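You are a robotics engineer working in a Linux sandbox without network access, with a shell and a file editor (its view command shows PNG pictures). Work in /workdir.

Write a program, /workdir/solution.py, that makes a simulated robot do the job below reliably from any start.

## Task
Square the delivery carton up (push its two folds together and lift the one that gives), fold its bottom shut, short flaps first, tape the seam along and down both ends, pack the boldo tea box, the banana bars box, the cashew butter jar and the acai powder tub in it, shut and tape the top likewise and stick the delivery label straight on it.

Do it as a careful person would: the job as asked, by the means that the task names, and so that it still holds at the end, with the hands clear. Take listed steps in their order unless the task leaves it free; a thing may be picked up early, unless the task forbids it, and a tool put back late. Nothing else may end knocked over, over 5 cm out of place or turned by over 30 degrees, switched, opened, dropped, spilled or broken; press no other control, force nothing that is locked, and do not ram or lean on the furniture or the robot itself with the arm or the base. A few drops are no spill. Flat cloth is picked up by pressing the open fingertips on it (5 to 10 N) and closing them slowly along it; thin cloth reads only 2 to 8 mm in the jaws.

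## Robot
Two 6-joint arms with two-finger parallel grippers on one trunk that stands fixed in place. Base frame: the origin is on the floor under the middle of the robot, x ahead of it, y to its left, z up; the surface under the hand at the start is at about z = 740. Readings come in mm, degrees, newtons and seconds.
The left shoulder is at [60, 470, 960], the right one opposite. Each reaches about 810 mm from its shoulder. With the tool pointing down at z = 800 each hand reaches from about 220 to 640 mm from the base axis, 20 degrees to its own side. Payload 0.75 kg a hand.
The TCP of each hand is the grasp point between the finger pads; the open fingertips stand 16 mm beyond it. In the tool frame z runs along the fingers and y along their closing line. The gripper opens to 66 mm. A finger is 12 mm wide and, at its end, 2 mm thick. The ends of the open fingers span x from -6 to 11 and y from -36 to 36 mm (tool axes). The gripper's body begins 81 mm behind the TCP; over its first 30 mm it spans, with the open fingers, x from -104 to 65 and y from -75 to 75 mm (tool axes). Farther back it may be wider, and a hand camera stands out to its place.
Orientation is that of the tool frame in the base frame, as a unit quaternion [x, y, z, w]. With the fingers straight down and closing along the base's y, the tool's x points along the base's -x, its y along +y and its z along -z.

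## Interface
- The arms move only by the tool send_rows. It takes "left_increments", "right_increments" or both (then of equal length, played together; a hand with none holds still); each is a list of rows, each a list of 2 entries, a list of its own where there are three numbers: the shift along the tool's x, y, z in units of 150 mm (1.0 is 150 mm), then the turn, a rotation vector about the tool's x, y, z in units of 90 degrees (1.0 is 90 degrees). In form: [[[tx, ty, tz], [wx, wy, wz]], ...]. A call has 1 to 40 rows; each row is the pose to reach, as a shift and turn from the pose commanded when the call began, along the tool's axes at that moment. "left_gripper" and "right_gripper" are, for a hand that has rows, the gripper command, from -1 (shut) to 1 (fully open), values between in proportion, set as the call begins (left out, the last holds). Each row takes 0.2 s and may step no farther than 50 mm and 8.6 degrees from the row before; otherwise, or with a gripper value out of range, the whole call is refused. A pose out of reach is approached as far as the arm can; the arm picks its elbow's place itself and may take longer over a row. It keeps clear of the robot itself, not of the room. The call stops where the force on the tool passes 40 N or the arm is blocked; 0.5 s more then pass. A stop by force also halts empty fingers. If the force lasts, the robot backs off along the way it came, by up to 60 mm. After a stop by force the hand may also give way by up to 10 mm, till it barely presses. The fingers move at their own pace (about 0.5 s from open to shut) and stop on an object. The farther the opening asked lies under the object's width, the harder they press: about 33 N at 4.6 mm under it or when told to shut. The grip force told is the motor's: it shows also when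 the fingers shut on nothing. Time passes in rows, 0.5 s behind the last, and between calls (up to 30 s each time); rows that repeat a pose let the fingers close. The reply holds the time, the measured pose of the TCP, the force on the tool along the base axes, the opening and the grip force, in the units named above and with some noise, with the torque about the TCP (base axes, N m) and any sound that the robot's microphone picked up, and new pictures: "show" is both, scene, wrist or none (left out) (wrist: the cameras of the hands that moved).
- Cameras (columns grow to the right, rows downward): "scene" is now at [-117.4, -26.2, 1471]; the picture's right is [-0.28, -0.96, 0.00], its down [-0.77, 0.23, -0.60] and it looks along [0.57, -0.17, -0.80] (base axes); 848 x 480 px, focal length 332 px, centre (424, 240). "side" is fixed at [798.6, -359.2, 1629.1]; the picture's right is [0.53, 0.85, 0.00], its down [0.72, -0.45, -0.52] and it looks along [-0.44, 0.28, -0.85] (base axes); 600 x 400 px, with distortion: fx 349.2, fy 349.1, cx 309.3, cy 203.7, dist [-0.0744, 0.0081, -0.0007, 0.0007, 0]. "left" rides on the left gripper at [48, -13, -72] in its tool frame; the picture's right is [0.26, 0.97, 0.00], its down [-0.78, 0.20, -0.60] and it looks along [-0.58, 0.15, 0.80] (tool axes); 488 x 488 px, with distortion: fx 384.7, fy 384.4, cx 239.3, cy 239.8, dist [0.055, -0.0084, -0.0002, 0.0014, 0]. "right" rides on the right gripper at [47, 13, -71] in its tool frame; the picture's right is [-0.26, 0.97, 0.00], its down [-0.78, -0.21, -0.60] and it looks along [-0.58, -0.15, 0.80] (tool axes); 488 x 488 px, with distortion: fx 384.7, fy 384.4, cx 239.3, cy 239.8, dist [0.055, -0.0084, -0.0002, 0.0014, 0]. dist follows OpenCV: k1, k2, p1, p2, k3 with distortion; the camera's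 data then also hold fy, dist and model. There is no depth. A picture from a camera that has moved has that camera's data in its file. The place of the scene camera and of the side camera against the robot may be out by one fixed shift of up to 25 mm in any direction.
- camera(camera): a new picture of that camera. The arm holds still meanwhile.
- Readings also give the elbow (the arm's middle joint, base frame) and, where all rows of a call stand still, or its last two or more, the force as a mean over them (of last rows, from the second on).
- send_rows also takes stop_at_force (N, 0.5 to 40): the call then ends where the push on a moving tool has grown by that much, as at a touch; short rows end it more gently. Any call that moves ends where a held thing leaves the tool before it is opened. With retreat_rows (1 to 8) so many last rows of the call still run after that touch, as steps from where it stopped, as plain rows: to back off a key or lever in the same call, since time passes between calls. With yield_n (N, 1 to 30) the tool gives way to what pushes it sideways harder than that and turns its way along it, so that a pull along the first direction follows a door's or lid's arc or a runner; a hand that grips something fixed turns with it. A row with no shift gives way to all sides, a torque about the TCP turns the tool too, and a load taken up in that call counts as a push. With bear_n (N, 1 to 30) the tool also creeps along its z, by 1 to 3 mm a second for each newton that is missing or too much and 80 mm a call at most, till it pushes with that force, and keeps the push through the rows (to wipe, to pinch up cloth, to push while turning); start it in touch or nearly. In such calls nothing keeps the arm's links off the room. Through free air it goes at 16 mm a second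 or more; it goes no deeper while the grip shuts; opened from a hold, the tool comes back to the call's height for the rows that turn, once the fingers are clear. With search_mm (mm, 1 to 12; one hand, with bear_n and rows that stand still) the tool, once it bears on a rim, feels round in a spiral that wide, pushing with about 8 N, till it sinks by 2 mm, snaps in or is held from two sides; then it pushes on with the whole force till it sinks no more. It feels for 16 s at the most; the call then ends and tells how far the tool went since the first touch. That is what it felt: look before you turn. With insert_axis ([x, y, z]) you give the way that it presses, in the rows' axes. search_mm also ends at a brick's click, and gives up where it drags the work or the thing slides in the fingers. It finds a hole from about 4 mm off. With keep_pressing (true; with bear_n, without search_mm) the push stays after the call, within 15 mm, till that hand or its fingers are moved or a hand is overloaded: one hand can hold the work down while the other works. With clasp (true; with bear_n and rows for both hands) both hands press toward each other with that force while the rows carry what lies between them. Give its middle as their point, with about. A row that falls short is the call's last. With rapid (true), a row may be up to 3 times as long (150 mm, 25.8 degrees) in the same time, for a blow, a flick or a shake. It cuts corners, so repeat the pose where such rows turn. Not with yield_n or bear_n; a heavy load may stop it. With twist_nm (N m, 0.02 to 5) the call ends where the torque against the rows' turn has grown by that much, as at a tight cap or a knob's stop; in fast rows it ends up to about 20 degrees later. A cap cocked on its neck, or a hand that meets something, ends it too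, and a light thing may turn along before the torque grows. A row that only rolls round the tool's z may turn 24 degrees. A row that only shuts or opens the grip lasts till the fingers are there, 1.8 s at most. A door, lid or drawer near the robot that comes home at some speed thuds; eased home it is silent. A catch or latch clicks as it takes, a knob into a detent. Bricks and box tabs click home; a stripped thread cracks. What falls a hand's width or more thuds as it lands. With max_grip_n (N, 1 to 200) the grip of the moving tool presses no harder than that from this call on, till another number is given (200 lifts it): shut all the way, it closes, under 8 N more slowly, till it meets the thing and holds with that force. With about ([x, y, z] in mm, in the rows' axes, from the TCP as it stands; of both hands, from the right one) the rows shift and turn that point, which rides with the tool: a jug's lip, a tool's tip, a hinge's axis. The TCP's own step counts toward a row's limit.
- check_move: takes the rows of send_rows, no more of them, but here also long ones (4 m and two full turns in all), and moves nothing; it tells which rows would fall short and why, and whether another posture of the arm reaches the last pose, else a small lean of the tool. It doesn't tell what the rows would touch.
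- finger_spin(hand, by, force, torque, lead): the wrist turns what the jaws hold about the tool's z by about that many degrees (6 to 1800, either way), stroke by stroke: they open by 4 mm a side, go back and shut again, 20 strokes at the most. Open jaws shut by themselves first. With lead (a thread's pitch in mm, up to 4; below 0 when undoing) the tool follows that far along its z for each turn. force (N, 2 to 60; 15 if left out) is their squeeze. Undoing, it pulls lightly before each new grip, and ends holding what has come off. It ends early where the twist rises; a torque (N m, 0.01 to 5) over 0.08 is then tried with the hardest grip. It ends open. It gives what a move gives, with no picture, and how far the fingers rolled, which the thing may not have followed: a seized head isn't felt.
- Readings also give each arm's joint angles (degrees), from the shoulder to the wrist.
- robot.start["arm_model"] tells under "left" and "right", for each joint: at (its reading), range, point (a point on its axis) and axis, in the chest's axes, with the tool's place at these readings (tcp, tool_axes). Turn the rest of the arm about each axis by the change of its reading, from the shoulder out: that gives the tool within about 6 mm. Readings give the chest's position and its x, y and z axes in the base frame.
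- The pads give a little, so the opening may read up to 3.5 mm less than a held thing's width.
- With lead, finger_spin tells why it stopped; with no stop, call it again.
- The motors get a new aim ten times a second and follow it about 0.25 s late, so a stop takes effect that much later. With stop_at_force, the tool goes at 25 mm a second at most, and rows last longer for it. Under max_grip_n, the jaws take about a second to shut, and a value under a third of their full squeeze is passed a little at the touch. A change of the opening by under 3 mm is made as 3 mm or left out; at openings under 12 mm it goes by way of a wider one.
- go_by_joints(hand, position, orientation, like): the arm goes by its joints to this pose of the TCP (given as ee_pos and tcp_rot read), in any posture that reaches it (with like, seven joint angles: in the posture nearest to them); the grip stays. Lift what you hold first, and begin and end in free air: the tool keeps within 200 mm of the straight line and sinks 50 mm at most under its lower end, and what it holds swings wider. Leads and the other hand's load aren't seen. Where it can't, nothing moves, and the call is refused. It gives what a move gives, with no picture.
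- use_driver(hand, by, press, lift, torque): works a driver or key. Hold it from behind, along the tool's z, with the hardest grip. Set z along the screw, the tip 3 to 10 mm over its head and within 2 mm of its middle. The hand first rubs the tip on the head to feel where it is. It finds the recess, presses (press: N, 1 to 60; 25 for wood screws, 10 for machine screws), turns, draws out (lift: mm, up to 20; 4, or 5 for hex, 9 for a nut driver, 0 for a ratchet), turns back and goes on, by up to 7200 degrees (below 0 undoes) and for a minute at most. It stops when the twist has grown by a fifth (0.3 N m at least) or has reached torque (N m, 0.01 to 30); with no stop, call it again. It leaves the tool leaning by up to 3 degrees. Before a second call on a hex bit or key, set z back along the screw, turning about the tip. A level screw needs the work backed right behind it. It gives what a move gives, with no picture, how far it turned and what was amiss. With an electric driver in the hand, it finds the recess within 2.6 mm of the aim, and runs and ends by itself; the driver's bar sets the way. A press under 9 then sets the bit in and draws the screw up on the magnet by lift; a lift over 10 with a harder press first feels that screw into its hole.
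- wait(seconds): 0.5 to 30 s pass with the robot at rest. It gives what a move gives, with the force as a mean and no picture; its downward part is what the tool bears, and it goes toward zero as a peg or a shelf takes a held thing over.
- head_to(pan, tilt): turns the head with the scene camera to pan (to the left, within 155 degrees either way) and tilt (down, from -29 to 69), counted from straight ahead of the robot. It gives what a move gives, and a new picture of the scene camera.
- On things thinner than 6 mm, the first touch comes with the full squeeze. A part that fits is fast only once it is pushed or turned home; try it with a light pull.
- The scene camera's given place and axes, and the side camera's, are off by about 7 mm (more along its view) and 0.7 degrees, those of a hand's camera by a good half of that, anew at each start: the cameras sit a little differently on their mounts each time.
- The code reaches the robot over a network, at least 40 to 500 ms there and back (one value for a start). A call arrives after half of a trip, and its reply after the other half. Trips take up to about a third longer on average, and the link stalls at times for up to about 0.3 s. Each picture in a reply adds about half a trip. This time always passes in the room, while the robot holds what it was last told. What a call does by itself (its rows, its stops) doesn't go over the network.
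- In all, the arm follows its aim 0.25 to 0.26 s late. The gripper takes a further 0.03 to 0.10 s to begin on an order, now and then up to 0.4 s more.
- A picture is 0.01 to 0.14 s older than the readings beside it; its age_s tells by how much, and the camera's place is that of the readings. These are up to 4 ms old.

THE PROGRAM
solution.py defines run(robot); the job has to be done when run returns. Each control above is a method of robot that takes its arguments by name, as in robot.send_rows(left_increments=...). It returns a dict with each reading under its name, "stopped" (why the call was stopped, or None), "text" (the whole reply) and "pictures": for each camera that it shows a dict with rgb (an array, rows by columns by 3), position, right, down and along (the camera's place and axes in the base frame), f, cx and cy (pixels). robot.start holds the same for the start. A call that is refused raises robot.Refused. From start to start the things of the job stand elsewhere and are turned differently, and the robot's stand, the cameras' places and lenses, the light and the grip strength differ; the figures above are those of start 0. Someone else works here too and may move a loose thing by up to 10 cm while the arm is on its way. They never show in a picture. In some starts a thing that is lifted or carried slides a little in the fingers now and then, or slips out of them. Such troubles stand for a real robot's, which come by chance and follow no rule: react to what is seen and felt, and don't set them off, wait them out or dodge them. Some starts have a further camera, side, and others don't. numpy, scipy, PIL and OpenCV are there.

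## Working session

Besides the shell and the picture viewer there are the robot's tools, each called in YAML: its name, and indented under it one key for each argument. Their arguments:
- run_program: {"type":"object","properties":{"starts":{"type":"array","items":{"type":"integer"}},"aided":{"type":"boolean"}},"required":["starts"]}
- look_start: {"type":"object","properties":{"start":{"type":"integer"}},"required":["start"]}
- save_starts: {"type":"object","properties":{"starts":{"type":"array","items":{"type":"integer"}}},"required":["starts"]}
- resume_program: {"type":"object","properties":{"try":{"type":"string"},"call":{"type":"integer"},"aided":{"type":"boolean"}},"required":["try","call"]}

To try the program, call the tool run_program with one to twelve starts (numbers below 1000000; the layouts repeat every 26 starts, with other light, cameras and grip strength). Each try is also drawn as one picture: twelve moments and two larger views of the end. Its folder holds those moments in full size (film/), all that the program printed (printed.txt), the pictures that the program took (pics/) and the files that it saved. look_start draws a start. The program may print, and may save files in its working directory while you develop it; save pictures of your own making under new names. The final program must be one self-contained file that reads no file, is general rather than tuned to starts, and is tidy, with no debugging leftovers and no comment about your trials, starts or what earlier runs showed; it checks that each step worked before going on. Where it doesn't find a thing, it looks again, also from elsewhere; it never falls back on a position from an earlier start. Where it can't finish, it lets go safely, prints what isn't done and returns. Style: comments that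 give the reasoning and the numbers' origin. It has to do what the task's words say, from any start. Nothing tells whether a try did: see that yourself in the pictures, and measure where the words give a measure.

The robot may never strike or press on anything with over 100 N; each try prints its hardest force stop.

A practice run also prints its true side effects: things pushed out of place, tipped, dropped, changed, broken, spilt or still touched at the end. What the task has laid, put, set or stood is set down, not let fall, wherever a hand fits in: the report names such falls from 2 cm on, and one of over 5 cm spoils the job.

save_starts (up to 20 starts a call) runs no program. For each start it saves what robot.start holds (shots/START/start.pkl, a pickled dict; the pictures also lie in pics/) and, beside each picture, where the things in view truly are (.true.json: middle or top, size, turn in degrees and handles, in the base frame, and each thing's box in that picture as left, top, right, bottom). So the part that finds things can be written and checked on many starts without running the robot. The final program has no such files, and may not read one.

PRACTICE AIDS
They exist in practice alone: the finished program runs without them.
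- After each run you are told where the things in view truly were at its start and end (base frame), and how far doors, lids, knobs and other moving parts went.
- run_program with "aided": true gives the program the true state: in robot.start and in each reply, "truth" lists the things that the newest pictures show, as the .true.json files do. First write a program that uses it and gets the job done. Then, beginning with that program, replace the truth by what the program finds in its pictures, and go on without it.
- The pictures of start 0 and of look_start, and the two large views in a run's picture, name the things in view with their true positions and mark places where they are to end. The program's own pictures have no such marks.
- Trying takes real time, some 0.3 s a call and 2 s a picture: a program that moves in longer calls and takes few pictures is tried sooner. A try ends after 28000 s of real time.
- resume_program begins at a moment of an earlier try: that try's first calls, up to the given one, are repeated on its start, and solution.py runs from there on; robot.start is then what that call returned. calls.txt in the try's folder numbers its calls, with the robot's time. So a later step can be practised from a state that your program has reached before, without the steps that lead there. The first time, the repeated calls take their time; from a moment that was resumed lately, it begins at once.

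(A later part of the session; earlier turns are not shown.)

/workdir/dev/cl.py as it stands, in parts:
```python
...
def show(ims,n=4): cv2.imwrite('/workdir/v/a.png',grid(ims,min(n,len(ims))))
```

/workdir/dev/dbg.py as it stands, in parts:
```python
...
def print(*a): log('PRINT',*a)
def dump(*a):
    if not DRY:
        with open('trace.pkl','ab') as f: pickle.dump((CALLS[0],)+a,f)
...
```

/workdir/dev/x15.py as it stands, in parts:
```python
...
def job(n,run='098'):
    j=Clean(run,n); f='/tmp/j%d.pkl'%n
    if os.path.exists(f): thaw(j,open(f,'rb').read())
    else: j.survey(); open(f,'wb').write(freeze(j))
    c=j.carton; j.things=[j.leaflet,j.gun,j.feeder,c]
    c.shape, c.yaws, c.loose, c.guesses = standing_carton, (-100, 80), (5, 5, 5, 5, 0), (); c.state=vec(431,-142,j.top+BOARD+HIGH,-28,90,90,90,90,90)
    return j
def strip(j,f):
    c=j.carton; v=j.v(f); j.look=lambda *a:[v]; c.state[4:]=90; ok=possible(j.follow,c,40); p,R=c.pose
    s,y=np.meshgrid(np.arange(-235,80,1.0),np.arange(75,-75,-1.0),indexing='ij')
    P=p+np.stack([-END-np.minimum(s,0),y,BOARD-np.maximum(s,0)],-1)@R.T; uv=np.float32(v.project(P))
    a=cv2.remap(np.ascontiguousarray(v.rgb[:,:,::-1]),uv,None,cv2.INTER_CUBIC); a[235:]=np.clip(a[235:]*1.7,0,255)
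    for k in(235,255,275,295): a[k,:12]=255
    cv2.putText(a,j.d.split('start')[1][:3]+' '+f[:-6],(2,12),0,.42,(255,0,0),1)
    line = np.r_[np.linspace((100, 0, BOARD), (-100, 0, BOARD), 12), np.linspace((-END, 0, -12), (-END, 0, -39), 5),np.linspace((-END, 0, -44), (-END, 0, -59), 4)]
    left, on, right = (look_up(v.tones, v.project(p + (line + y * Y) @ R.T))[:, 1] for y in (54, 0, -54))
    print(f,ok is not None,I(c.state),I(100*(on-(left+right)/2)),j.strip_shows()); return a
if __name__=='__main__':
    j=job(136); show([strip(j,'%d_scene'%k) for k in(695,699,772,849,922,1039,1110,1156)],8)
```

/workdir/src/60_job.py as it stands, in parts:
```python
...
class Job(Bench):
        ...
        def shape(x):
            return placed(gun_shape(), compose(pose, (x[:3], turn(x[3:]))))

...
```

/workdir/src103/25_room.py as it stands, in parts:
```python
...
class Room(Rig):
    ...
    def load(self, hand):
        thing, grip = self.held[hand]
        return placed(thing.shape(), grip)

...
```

```bash
cd /workdir/dev && cat > x16.py <<'EOF'
from x15 import *
for n in map(int,sys.argv[1:]):
    try:
        j=job(n,'103'); ks=[int(f.split('_')[0]) for f in j.files]; ims=[]
        for i in range(4,len(ks)-1):
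            if all(f.endswith('scene') for f in j.files[i-3:i+1]) and ks[i]-ks[i-1]>=15 and ks[i-1]-ks[i-2]<=9 and ks[i-1]-ks[i-3]>=12:
                print(n,end=' '); ims.append(strip(j,j.files[i]))
        pickle.dump(ims,open('/tmp/s%d.pkl'%n,'wb'))
    except Exception as e: print(n,'ERR',repr(e))
EOF
(timeout 500 python3 x16.py 140 141 142 143 144 145 > /tmp/a.txt 2>&1 &  timeout 500 python3 x16.py 146 147 148 149 158 162 > /tmp/b.txt 2>&1; wait); cat /tmp/a.txt /tmp/b.txt | cut -c1-220
```

```text
140 345_scene False [431,-142,842,-28,90,90,90,90,90] [-28,-39,-43,-49,-52,-54,-53,-16,-32,-29,-1,4,10,13,15,12,19,24,25,22,9] False
140 670_scene True [468,-143,842,-31,90,91,90,90,90] [92,85,84,82,83,81,82,84,85,84,83,80,73,63,63,59,54,49,47,47,44] True
141 313_scene False [431,-142,842,-28,90,90,90,90,90] [42,53,54,67,67,80,80,77,78,48,83,83,1,2,0,-4,-1,-1,-1,-3,-1] False
141 663_scene True [440,-148,842,-27,90,91,90,90,90] [87,83,83,84,84,84,82,82,81,82,81,82,59,61,57,54,50,53,54,53,53] True
142 327_scene False [431,-142,845,-28,90,90,90,90,90] [18,14,36,51,63,71,78,75,81,45,67,69,6,3,1,0,1,5,6,3,1] False
142 665_scene True [432,-144,845,-28,90,88,91,92,90] [83,92,83,87,84,81,79,83,84,81,79,81,58,58,53,38,40,42,38,35,35] True
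143 366_scene False [431,-142,844,-28,90,90,90,90,90] [88,86,85,85,81,85,86,85,83,43,77,76,0,-1,0,1,2,0,0,1,-1] False
143 677_scene True [432,-145,844,-28,90,90,90,91,90] [92,88,85,85,84,86,86,84,88,83,84,84,61,60,55,51,54,52,50,51,48] True
144 355_scene False [431,-142,845,-28,90,90,90,90,90] [-46,-47,-50,-52,-49,-16,-25,-22,-13,8,-3,11,-5,6,6,3,2,1,-4,-6,-5] False
144 681_scene True [470,-142,845,-31,90,91,90,89,90] [77,72,73,75,73,73,74,73,73,71,74,76,55,54,45,34,30,37,44,48,48] True
145 400_scene False [431,-142,844,-28,90,90,90,90,90] [82,83,82,84,84,82,83,81,81,35,64,62,0,2,1,2,3,0,0,1,2] False
145 765_scene True [434,-147,844,-28,90,91,90,89,90] [86,85,83,82,83,82,82,83,83,82,79,80,49,53,49,34,41,45,50,49,47] True
146 349_scene False [431,-142,845,-28,90,90,90,90,90] [-21,-3,8,25,39,52,66,65,71,64,63,57,2,2,0,0,1,-1,-1,1,0] False
146 722_scene True [428,-141,845,-27,90,89,90,88,90] [83,82,82,83,82,82,82,83,82,81,80,80,55,58,56,55,52,53,58,57,56] True
147 359_scene False [431,-142,848,-28,90,90,90,90,90] [26,36,47,52,57,62,66,62,64,51,42,49,-1,-1,0,-2,-1,-1,1,1,0] False
147 691_scene True [430,-143,848,-28,90,90,90,88,90] [75,77,79,78,81,82,81,80,82,81,80,77,51,42,44,42,40,41,43,42,41] True
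148 338_scene False [431,-142,845,-28,90,90,90,90,90] [73,71,74,79,79,79,82,66,45,51,25,2,-1,-3,-2,-3,-5,-1,0,1,13] False
148 746_scene True [430,-144,845,-27,90,88,90,90,90] [83,82,82,82,79,79,81,81,80,82,79,78,45,46,47,44,43,44,44,45,44] True
149 317_scene True [471,-165,844,-27,90,91,90,90,90] [84,84,84,83,82,84,84,84,86,82,81,72,76,79,73,75,79,80,79,71,47] True
149 642_scene True [431,-143,844,-27,90,90,90,88,90] [81,80,82,79,84,81,83,81,82,78,77,80,73,71,59,57,51,51,48,43,42] True
158 299_scene False [431,-142,840,-28,90,90,90,90,90] [65,73,72,72,74,70,73,75,74,45,67,65,3,-3,-2,-1,1,1,0,-3,-1] False
158 665_scene True [428,-145,840,-27,90,89,90,88,90] [87,81,81,86,83,84,81,80,81,78,78,77,65,60,55,56,55,57,56,56,51] True
162 334_scene False [431,-142,846,-28,90,90,90,90,90] [81,84,84,87,86,84,83,85,82,60,64,56,-3,-3,1,5,2,2,2,3,0] False
162 678_scene True [431,-145,846,-28,90,90,90,90,90] [76,78,81,83,81,79,79,82,79,81,81,76,46,43,43,44,43,40,35,34,31] True
```

```bash
cd /workdir/dev && grep -n "^LONG\|FLAP" ../src/40_things.py | head -4; sed -i 's/def strip(j,f):/def strip(j,f,low=90):/; s/c.state\[4:\]=90;/c.state[4:]=90; c.state[8]=low; c.state[:4]=431,-142,j.top+(BOARD if low else FLAP)+HIGH,-28;/' x15.py && sed -i 's/strip(j,j.files\[i\])/strip(j,j.files[i],90*(ks[i]>500))/' x16.py && (timeout 500 python3 x16.py 140 141 142 143 144 145 > /tmp/a.txt 2>&1 &  timeout 500 python3 x16.py 146 147 148 149 158 162 > /tmp/b.txt 2>&1; wait); cat /tmp/a.txt /tmp/b.txt | awk 'NR%2' | cut -c1-220; python3 - <<'EOF'
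from x15 import *
S=[pickle.load(open('/tmp/s%d.pkl'%n,'rb')) for n in [*range(140,150),158,162]]
show([s[0] for s in S]+[s[1] for s in S],12)
EOF
```

```text
4:LONG, SHORT, HIGH, BOARD, FLAP, SLOT = 220.0, 150.0, 101.0, 3.5, 76.0, 3.0
23:            parts.append(block(at + end @ Z * high / 2 + flap @ vec(BOARD, 0, FLAP) / 2,
24:                               (FLAP, wide - 2 * SLOT, BOARD), "card", flap @ rot_y(90), tag))
140 345_scene True [468,-129,914,-28,90,90,90,91,0] [86,87,88,88,85,84,86,84,83,84,86,85,72,71,71,67,70,73,71,65,21] True
141 313_scene True [427,-134,915,-26,90,88,90,90,0] [96,86,87,85,85,83,84,84,82,84,83,82,85,87,83,81,84,80,79,66,11] True
142 327_scene True [431,-141,918,-27,90,89,90,91,0] [92,77,81,84,80,86,81,85,80,85,79,82,73,79,64,64,79,72,65,45,24] True
143 366_scene True [429,-140,917,-27,90,88,90,89,0] [100,89,90,91,87,87,90,88,88,88,87,85,75,75,80,79,82,76,77,72,51] True
144 355_scene False [431,-142,917,-28,90,90,90,90,0] [-6,-6,-3,-1,-5,-6,-9,-14,-17,14,54,54,1,3,5,3,6,6,5,5,9] False
145 400_scene True [430,-142,917,-26,90,88,90,91,0] [91,86,89,87,83,85,84,83,82,83,83,84,70,67,58,60,59,61,62,57,18] True
146 349_scene True [426,-129,918,-24,90,90,90,90,0] [76,84,85,85,82,82,83,81,82,84,83,80,77,64,64,64,64,65,66,56,38] True
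147 359_scene True [430,-138,921,-27,90,88,91,92,0] [86,86,84,83,82,81,80,80,84,83,82,80,59,53,54,51,55,53,51,42,26] True
148 338_scene True [452,-149,918,-27,90,90,89,91,0] [82,82,86,85,84,83,82,83,81,85,85,83,54,57,56,52,55,55,50,35,15] True
149 317_scene True [426,-147,916,-27,90,89,90,91,0] [93,87,85,82,83,83,83,84,86,85,84,82,90,82,84,80,83,80,77,69,42] True
158 299_scene True [429,-140,913,-27,90,88,90,91,0] [86,78,81,80,81,81,81,82,83,84,82,81,65,69,71,70,70,68,70,64,18] True
162 334_scene True [428,-141,919,-26,90,89,90,90,0] [87,83,84,85,84,84,83,84,82,81,85,77,70,65,64,58,59,59,59,59,37] True
```

View /workdir/v/a.png

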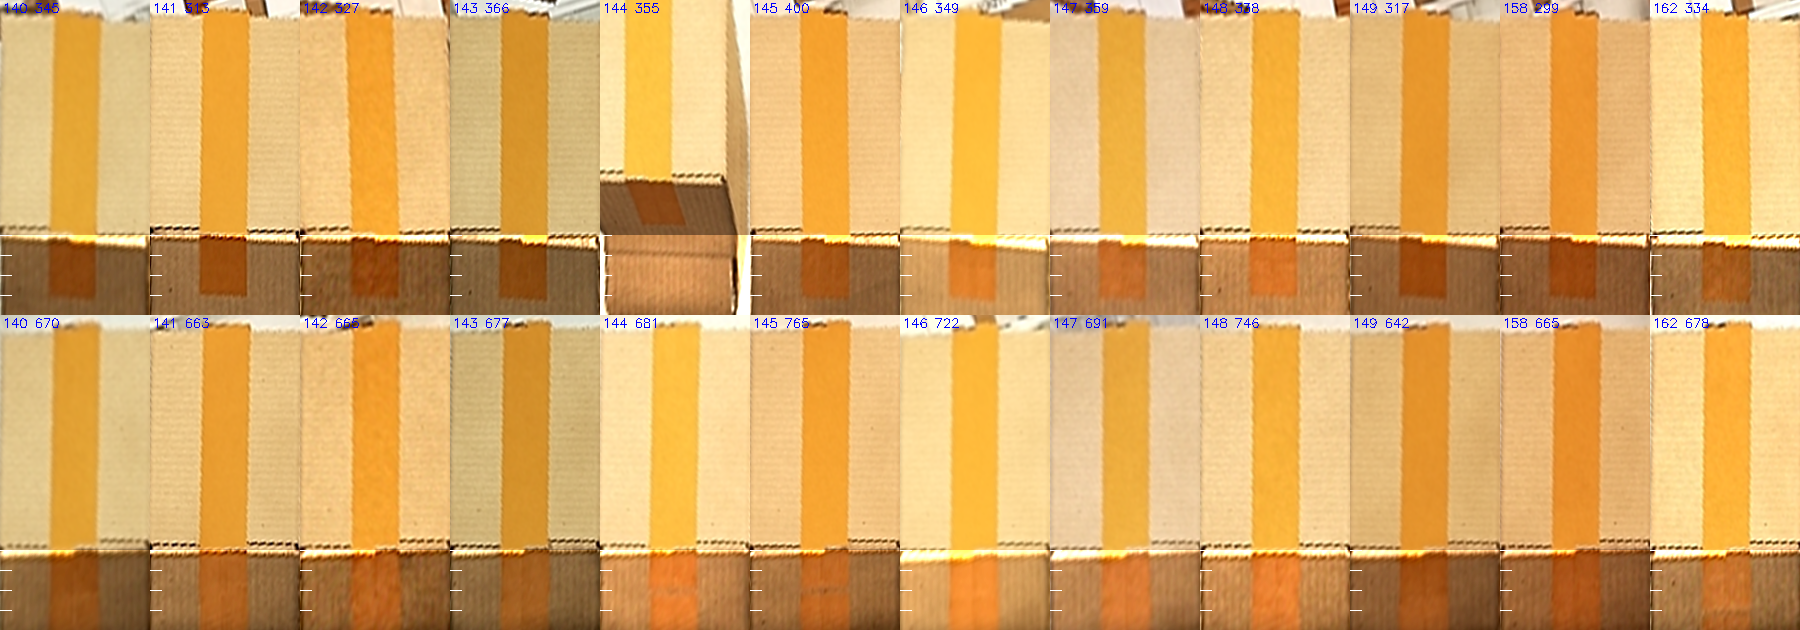

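```bash
cd /workdir/dev && cat > x17.py <<'EOF'
from cl import *
def tile(f,t,box=(230,150,720,400),k=1):
    a=cv2.imread(f); a=cv2.resize(a,(848,480)) if a.shape[1]!=848 else a
    a=a[box[1]:box[3],box[0]:box[2]]; a=cv2.resize(a,None,fx=k,fy=k,interpolation=cv2.INTER_AREA if k<1 else cv2.INTER_CUBIC); cv2.putText(a,t,(2,14),0,.5,(255,0,255),2); return a
def scenes(n): return sorted(glob.glob('/workdir/runs/103_start%d/pics/*_scene.png'%n),key=lambda f:int(os.path.basename(f).split('_')[0]))
if __name__=='__main__':
    show([tile(scenes(n)[-1],str(n),k=.9) for n in [*range(140,150),158,162]],4); os.rename('/workdir/v/a.png','/workdir/v/b.png')
    show([tile(f,os.path.basename(f)[:3],(150,110,720,420),.36) for f in scenes(146)[2:]],9)
EOF
python3 x17.py; python3 - <<'EOF'
import re
L=[l.split() for l in open('/workdir/runs/103_start146/calls.txt')]
print(set(len(l) for l in L), set(l[3] for l in L))
EOF
```

```text
{4} {'go_by_joints', 'head_to', 'camera', 'wait', 'send_rows'}
```

View /workdir/v/b.png

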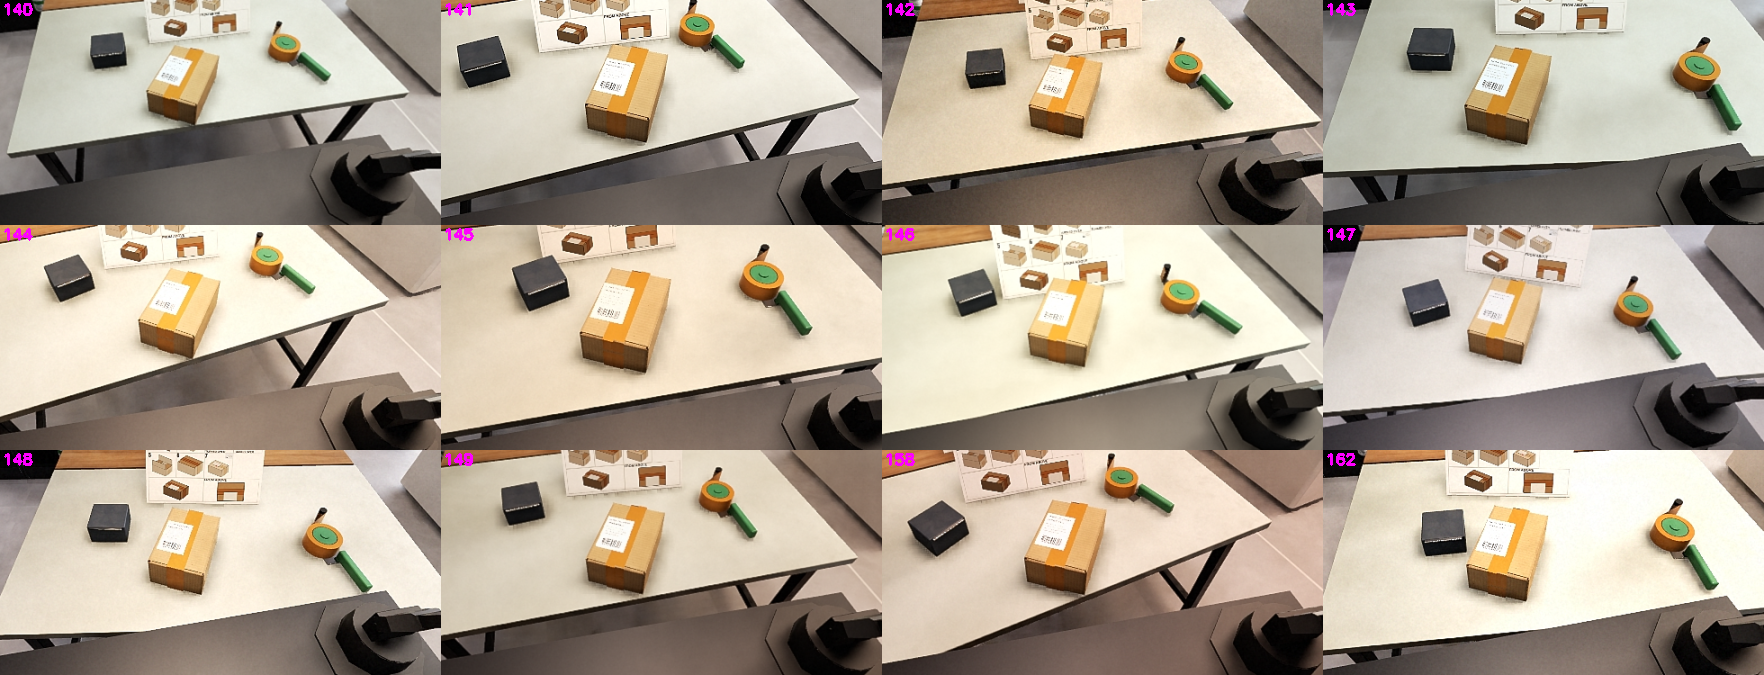

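View /workdir/v/a.png

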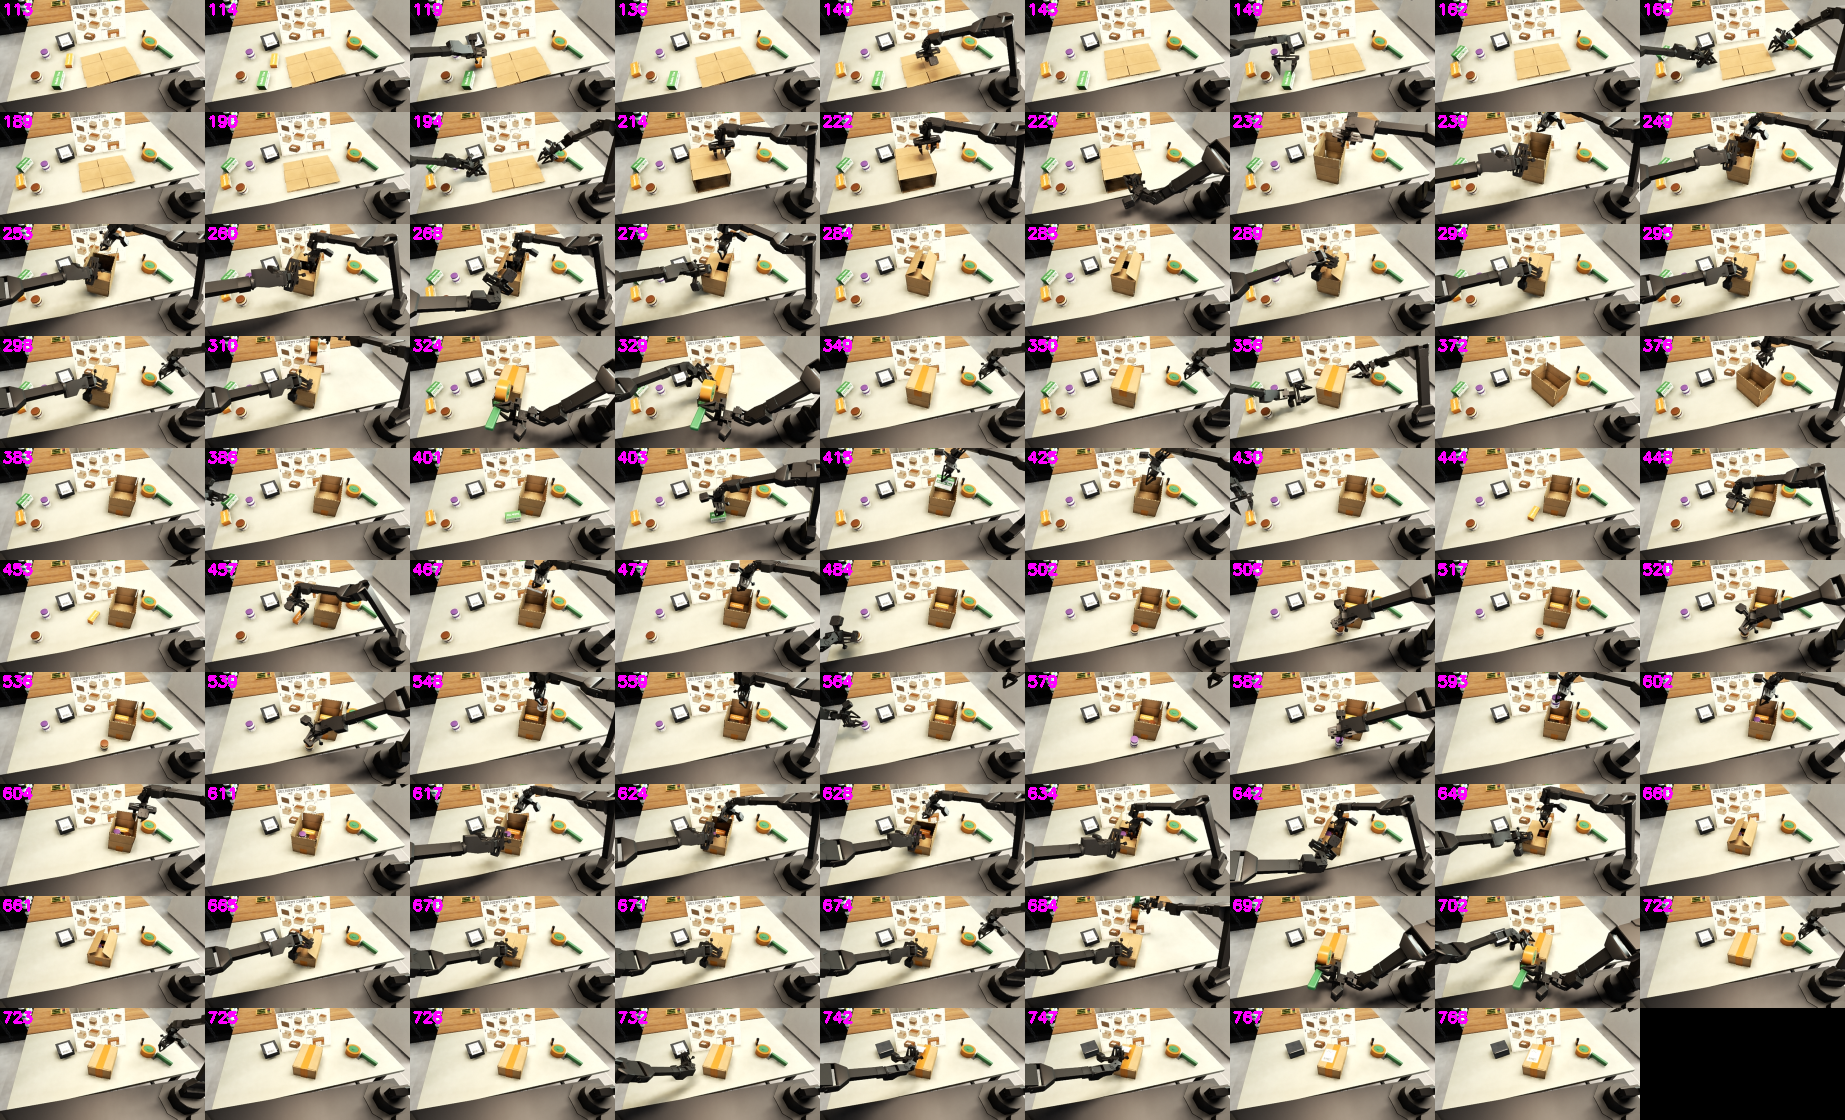

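```bash
cd /workdir/dev && python3 - <<'EOF'
from x17 import *
d='/workdir/runs/103_start146/pics/'
def t(f):
    a=cv2.imread(d+f+'.png')
    a=a[170:440,300:660] if 'scene' in f else a
    a=cv2.resize(a,(400,330),interpolation=cv2.INTER_CUBIC); cv2.putText(a,f,(2,14),0,.5,(255,0,255),2); return a
show([t(f) for f in '444_scene 448_scene 449_right 453_scene 502_scene 505_scene 506_right 509_right 517_scene 520_scene 521_right 523_right 536_scene 539_scene 540_right 542_right'.split()],4)
EOF
sed -n 485,545p ../runs/103_start146/calls.txt | awk '{printf "%s:%s:%s ",$1,$2,substr($4,1,4)}'; echo; cat ../runs/103_start146/pics/509_right.json | head -40 | tr -d ' \n'; echo; sed -n '/def pack(self, good)/,/# -- /p' ../src/60_job.py | head -80
```

```text
485:1024.8:send 486:1028.9:send 487:1029.1:came 488:1041.7:send 489:1042.7:send 490:1042.9:came 491:1043.3:came 492:1044.4:send 493:1044.7:came 494:1046.2:send 495:1048.5:send 496:1049.7:send 497:1051.9:wait 498:1053.0:send 499:1054.5:send 500:1055.5:send 501:1056.6:send 502:1058.4:send 503:1060.6:send 504:1062.0:send 505:1066.2:send 506:1066.5:came 507:1078.3:send 508:1079.3:send 509:1079.5:came 510:1079.9:came 511:1081.0:send 512:1081.3:came 513:1082.8:send 514:1085.2:send 515:1086.5:send 516:1092.2:send 517:1093.1:send 518:1093.4:came 519:1093.7:came 520:1095.5:send 521:1096.5:send 522:1097.4:send 523:1099.2:send 524:1100.2:send 525:1103.0:send 526:1105.0:send 527:1106.5:send 528:1108.1:send 529:1108.3:came 530:1111.0:send 531:1115.1:send 532:1116.1:send 533:1117.0:send 534:1117.2:came 535:1117.6:came 536:1118.8:send 537:1119.7:send 538:1120.0:came 539:1121.7:send 540:1124.4:send 541:1125.8:send 542:1129.7:send 543:1130.8:send 544:1131.7:send 545:1133.5:send 
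{"position":[213.5,-157.0,904.8],"right":[-0.026,0.994,0.1061],"down":[0.5243,-0.0768,0.8481],"along":[0.8512,0.0776,-0.5191],"f":384.7,"cx":239.3,"cy":239.8,"fy":384.4,"dist":[0.055,-0.0084,-0.0002,0.0014,0],"model":"radial","age_s":0.124}
    def pack(self, good):
        """The right hand lowers a good into the carton; the left one first brings it within its reach."""
        carton = self.carton
        if good not in self.loose_goods:
            return
        self.steer(*PACKING)
        for _ in range(3):
            if not possible(self.packing_pick, good):
                self.park("right")
                if not self.bring(good, "left", "right", lambda: self.packing_pick(good, 10)):
                    way = self.plan("left", itertools.chain(*shift_picks(good, "left")), good, good.opening, (good,))
                    self.make_room(self.swept(way), but=good)
        self.take(self.packing_pick(good), good.size[1] - 2, good.squeeze, 0.1)
        way = self.choose("right", [berth_legs(good, fitted(self.berths[good], good))], carton, None, (carton,))
        self.reach(way)
        self.do("near", way)
        self.settle("right")
        self.do("down", way)
        if self.miss("right")[2] > 10 or abs(self.opening("right") - good.size[1]) > 9:
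            self.do("up away", way)
            raise Trouble(f"the {good.name} has not reached the carton's floor")
        self.let_go("right", min(WIDE, good.size[1] + 10))
        self.things.remove(good)
        self.loose_goods.remove(good)
        self.do("up away", way)
        self.follow(carton)

    # -- the label
```

View /workdir/v/a.png

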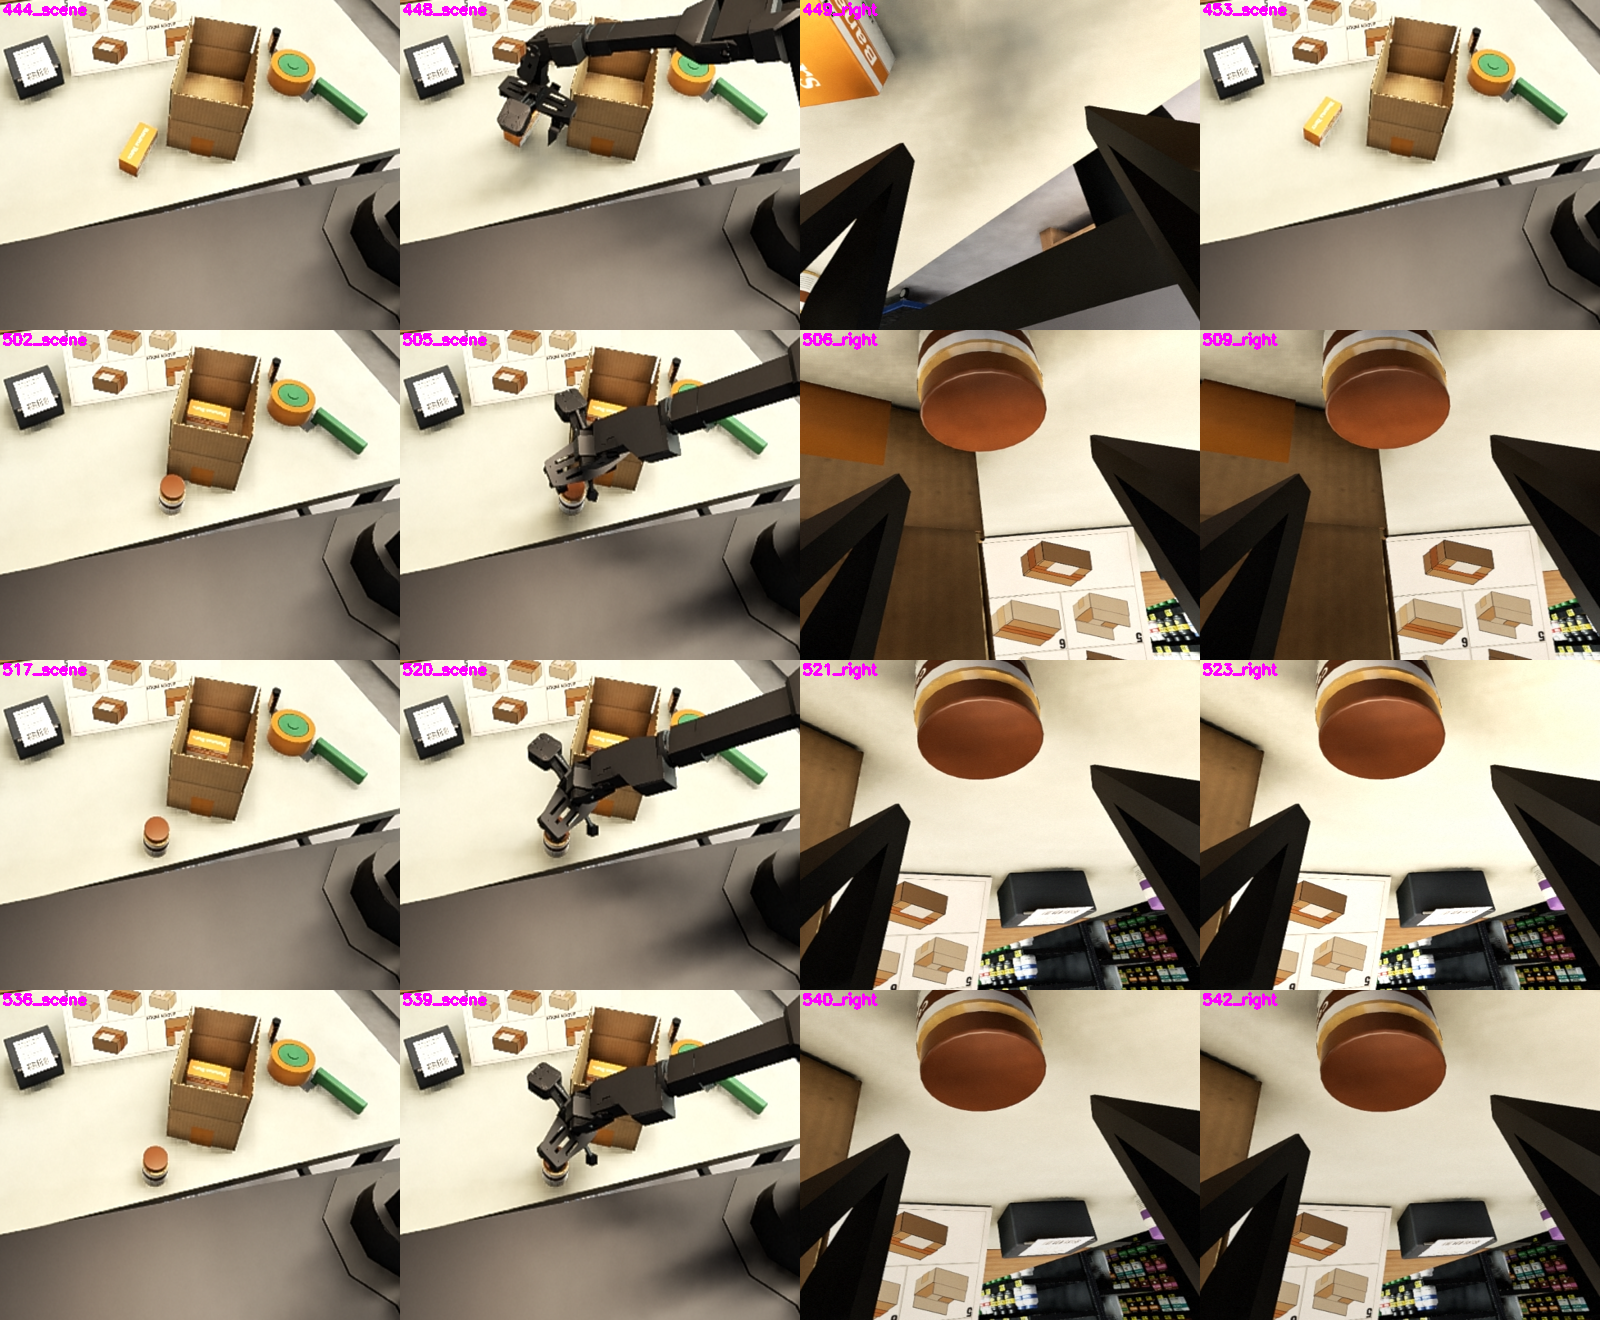

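```bash
cd /workdir/dev && python3 - <<'EOF'
from x17 import *
bot={140:345,141:313,142:327,143:366,144:355,145:400,146:349,147:359,148:338,149:317,158:299,162:334}
for n in bot:
    fs=sorted((os.path.basename(f)[:-4] for f in glob.glob('/workdir/runs/103_start%d/pics/*.png'%n)),key=lambda f:int(f.split('_')[0]))
    s=''.join(('|' if int(f.split('_')[0])==bot[n] else '')+{'scene':'.','left':'l','right':'r','side':'d'}[f.split('_')[1]] for f in fs[5:])
    print(n,s[s.index('.'):])
show([tile(f,os.path.basename(f)[:3],(150,110,720,420),.34) for f in scenes(145)[2:]],10); os.rename('/workdir/v/a.png','/workdir/v/b.png')
show([tile(f,os.path.basename(f)[:3],(150,110,720,420),.34) for f in scenes(148)[2:]],10)
EOF
```

```text
140 ...l..ll..rr......lr.....lr........l...rr...|.......ll..rr.r..rr.r..ll..rr.r..ll..rr.r....lr........l...rr........l.l...
141 ...ll......lr.....lr........l...rr...|.......ll..ll..rr.r..ll..rr.r..ll..rr.r..ll..rr.r....lr........l...rr........l.l...
142 ...ll..ll....lr.....lr........l...rr...|.......ll..rr.r..ll..rr.r..ll..rr.r..ll..rr.r....lr........l...rr........l.l...
143 ...ll..ll..rr........lr.....lr........l...rr...|.......ll..rr.r..r..rr.r..ll..rr.r..ll..rr.r....lr........l...rr........l.l...
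144 ...ll..ll..lr...lr.....lr........l...rr...|.......ll..rr.r..ll..rr.r..ll..rr.r..ll..rr.r....lr........l...rr........l.l...
145 ...ll..ll.......................lr.....lr........l...rr...|...ll......ll..rr.r..ll..rr.r..ll..rr.r..ll..rr.r....lr........l...rr........l.l...
146 ...ll....ll..lr...lr.....lr........l...rr...|.......ll..rr.r..ll..r..rr.r..ll..rr..rr..rr.r..ll..rr.r....lr........l...rr........l.l...
147 ...ll..ll..ll......lr.....lr........l...rr...|.......ll..rr.r..ll..rr.r..l..ll..rr.r..ll..rr.r....lr........l...rr........l.l...
148 ...ll..ll..lr.....lr........l...rr...|...ll......ll..rr.r..ll..rr.r..ll..rr.r..ll..rr.r....lr........l...rr...l...rr........l.l...
149 ...ll..lr.......lr........l...rr...|.......ll..rr.r..ll..rr.r..ll..rr.r..ll..rr.r....lr........l...rr........l.l...
158 ...l......lr.....lr........l...rr...|...ll..ll......ll..rr.r..l..ll..rr.r..ll..rr.r..ll..rr.r....lr........l...rr........l.l...
162 ...ll..ll......lr.....lr........l...rr...|.......ll..rr.r..ll..rr.r..ll..rr.r..ll..rr.r....lr........l...rr........l.l...
```

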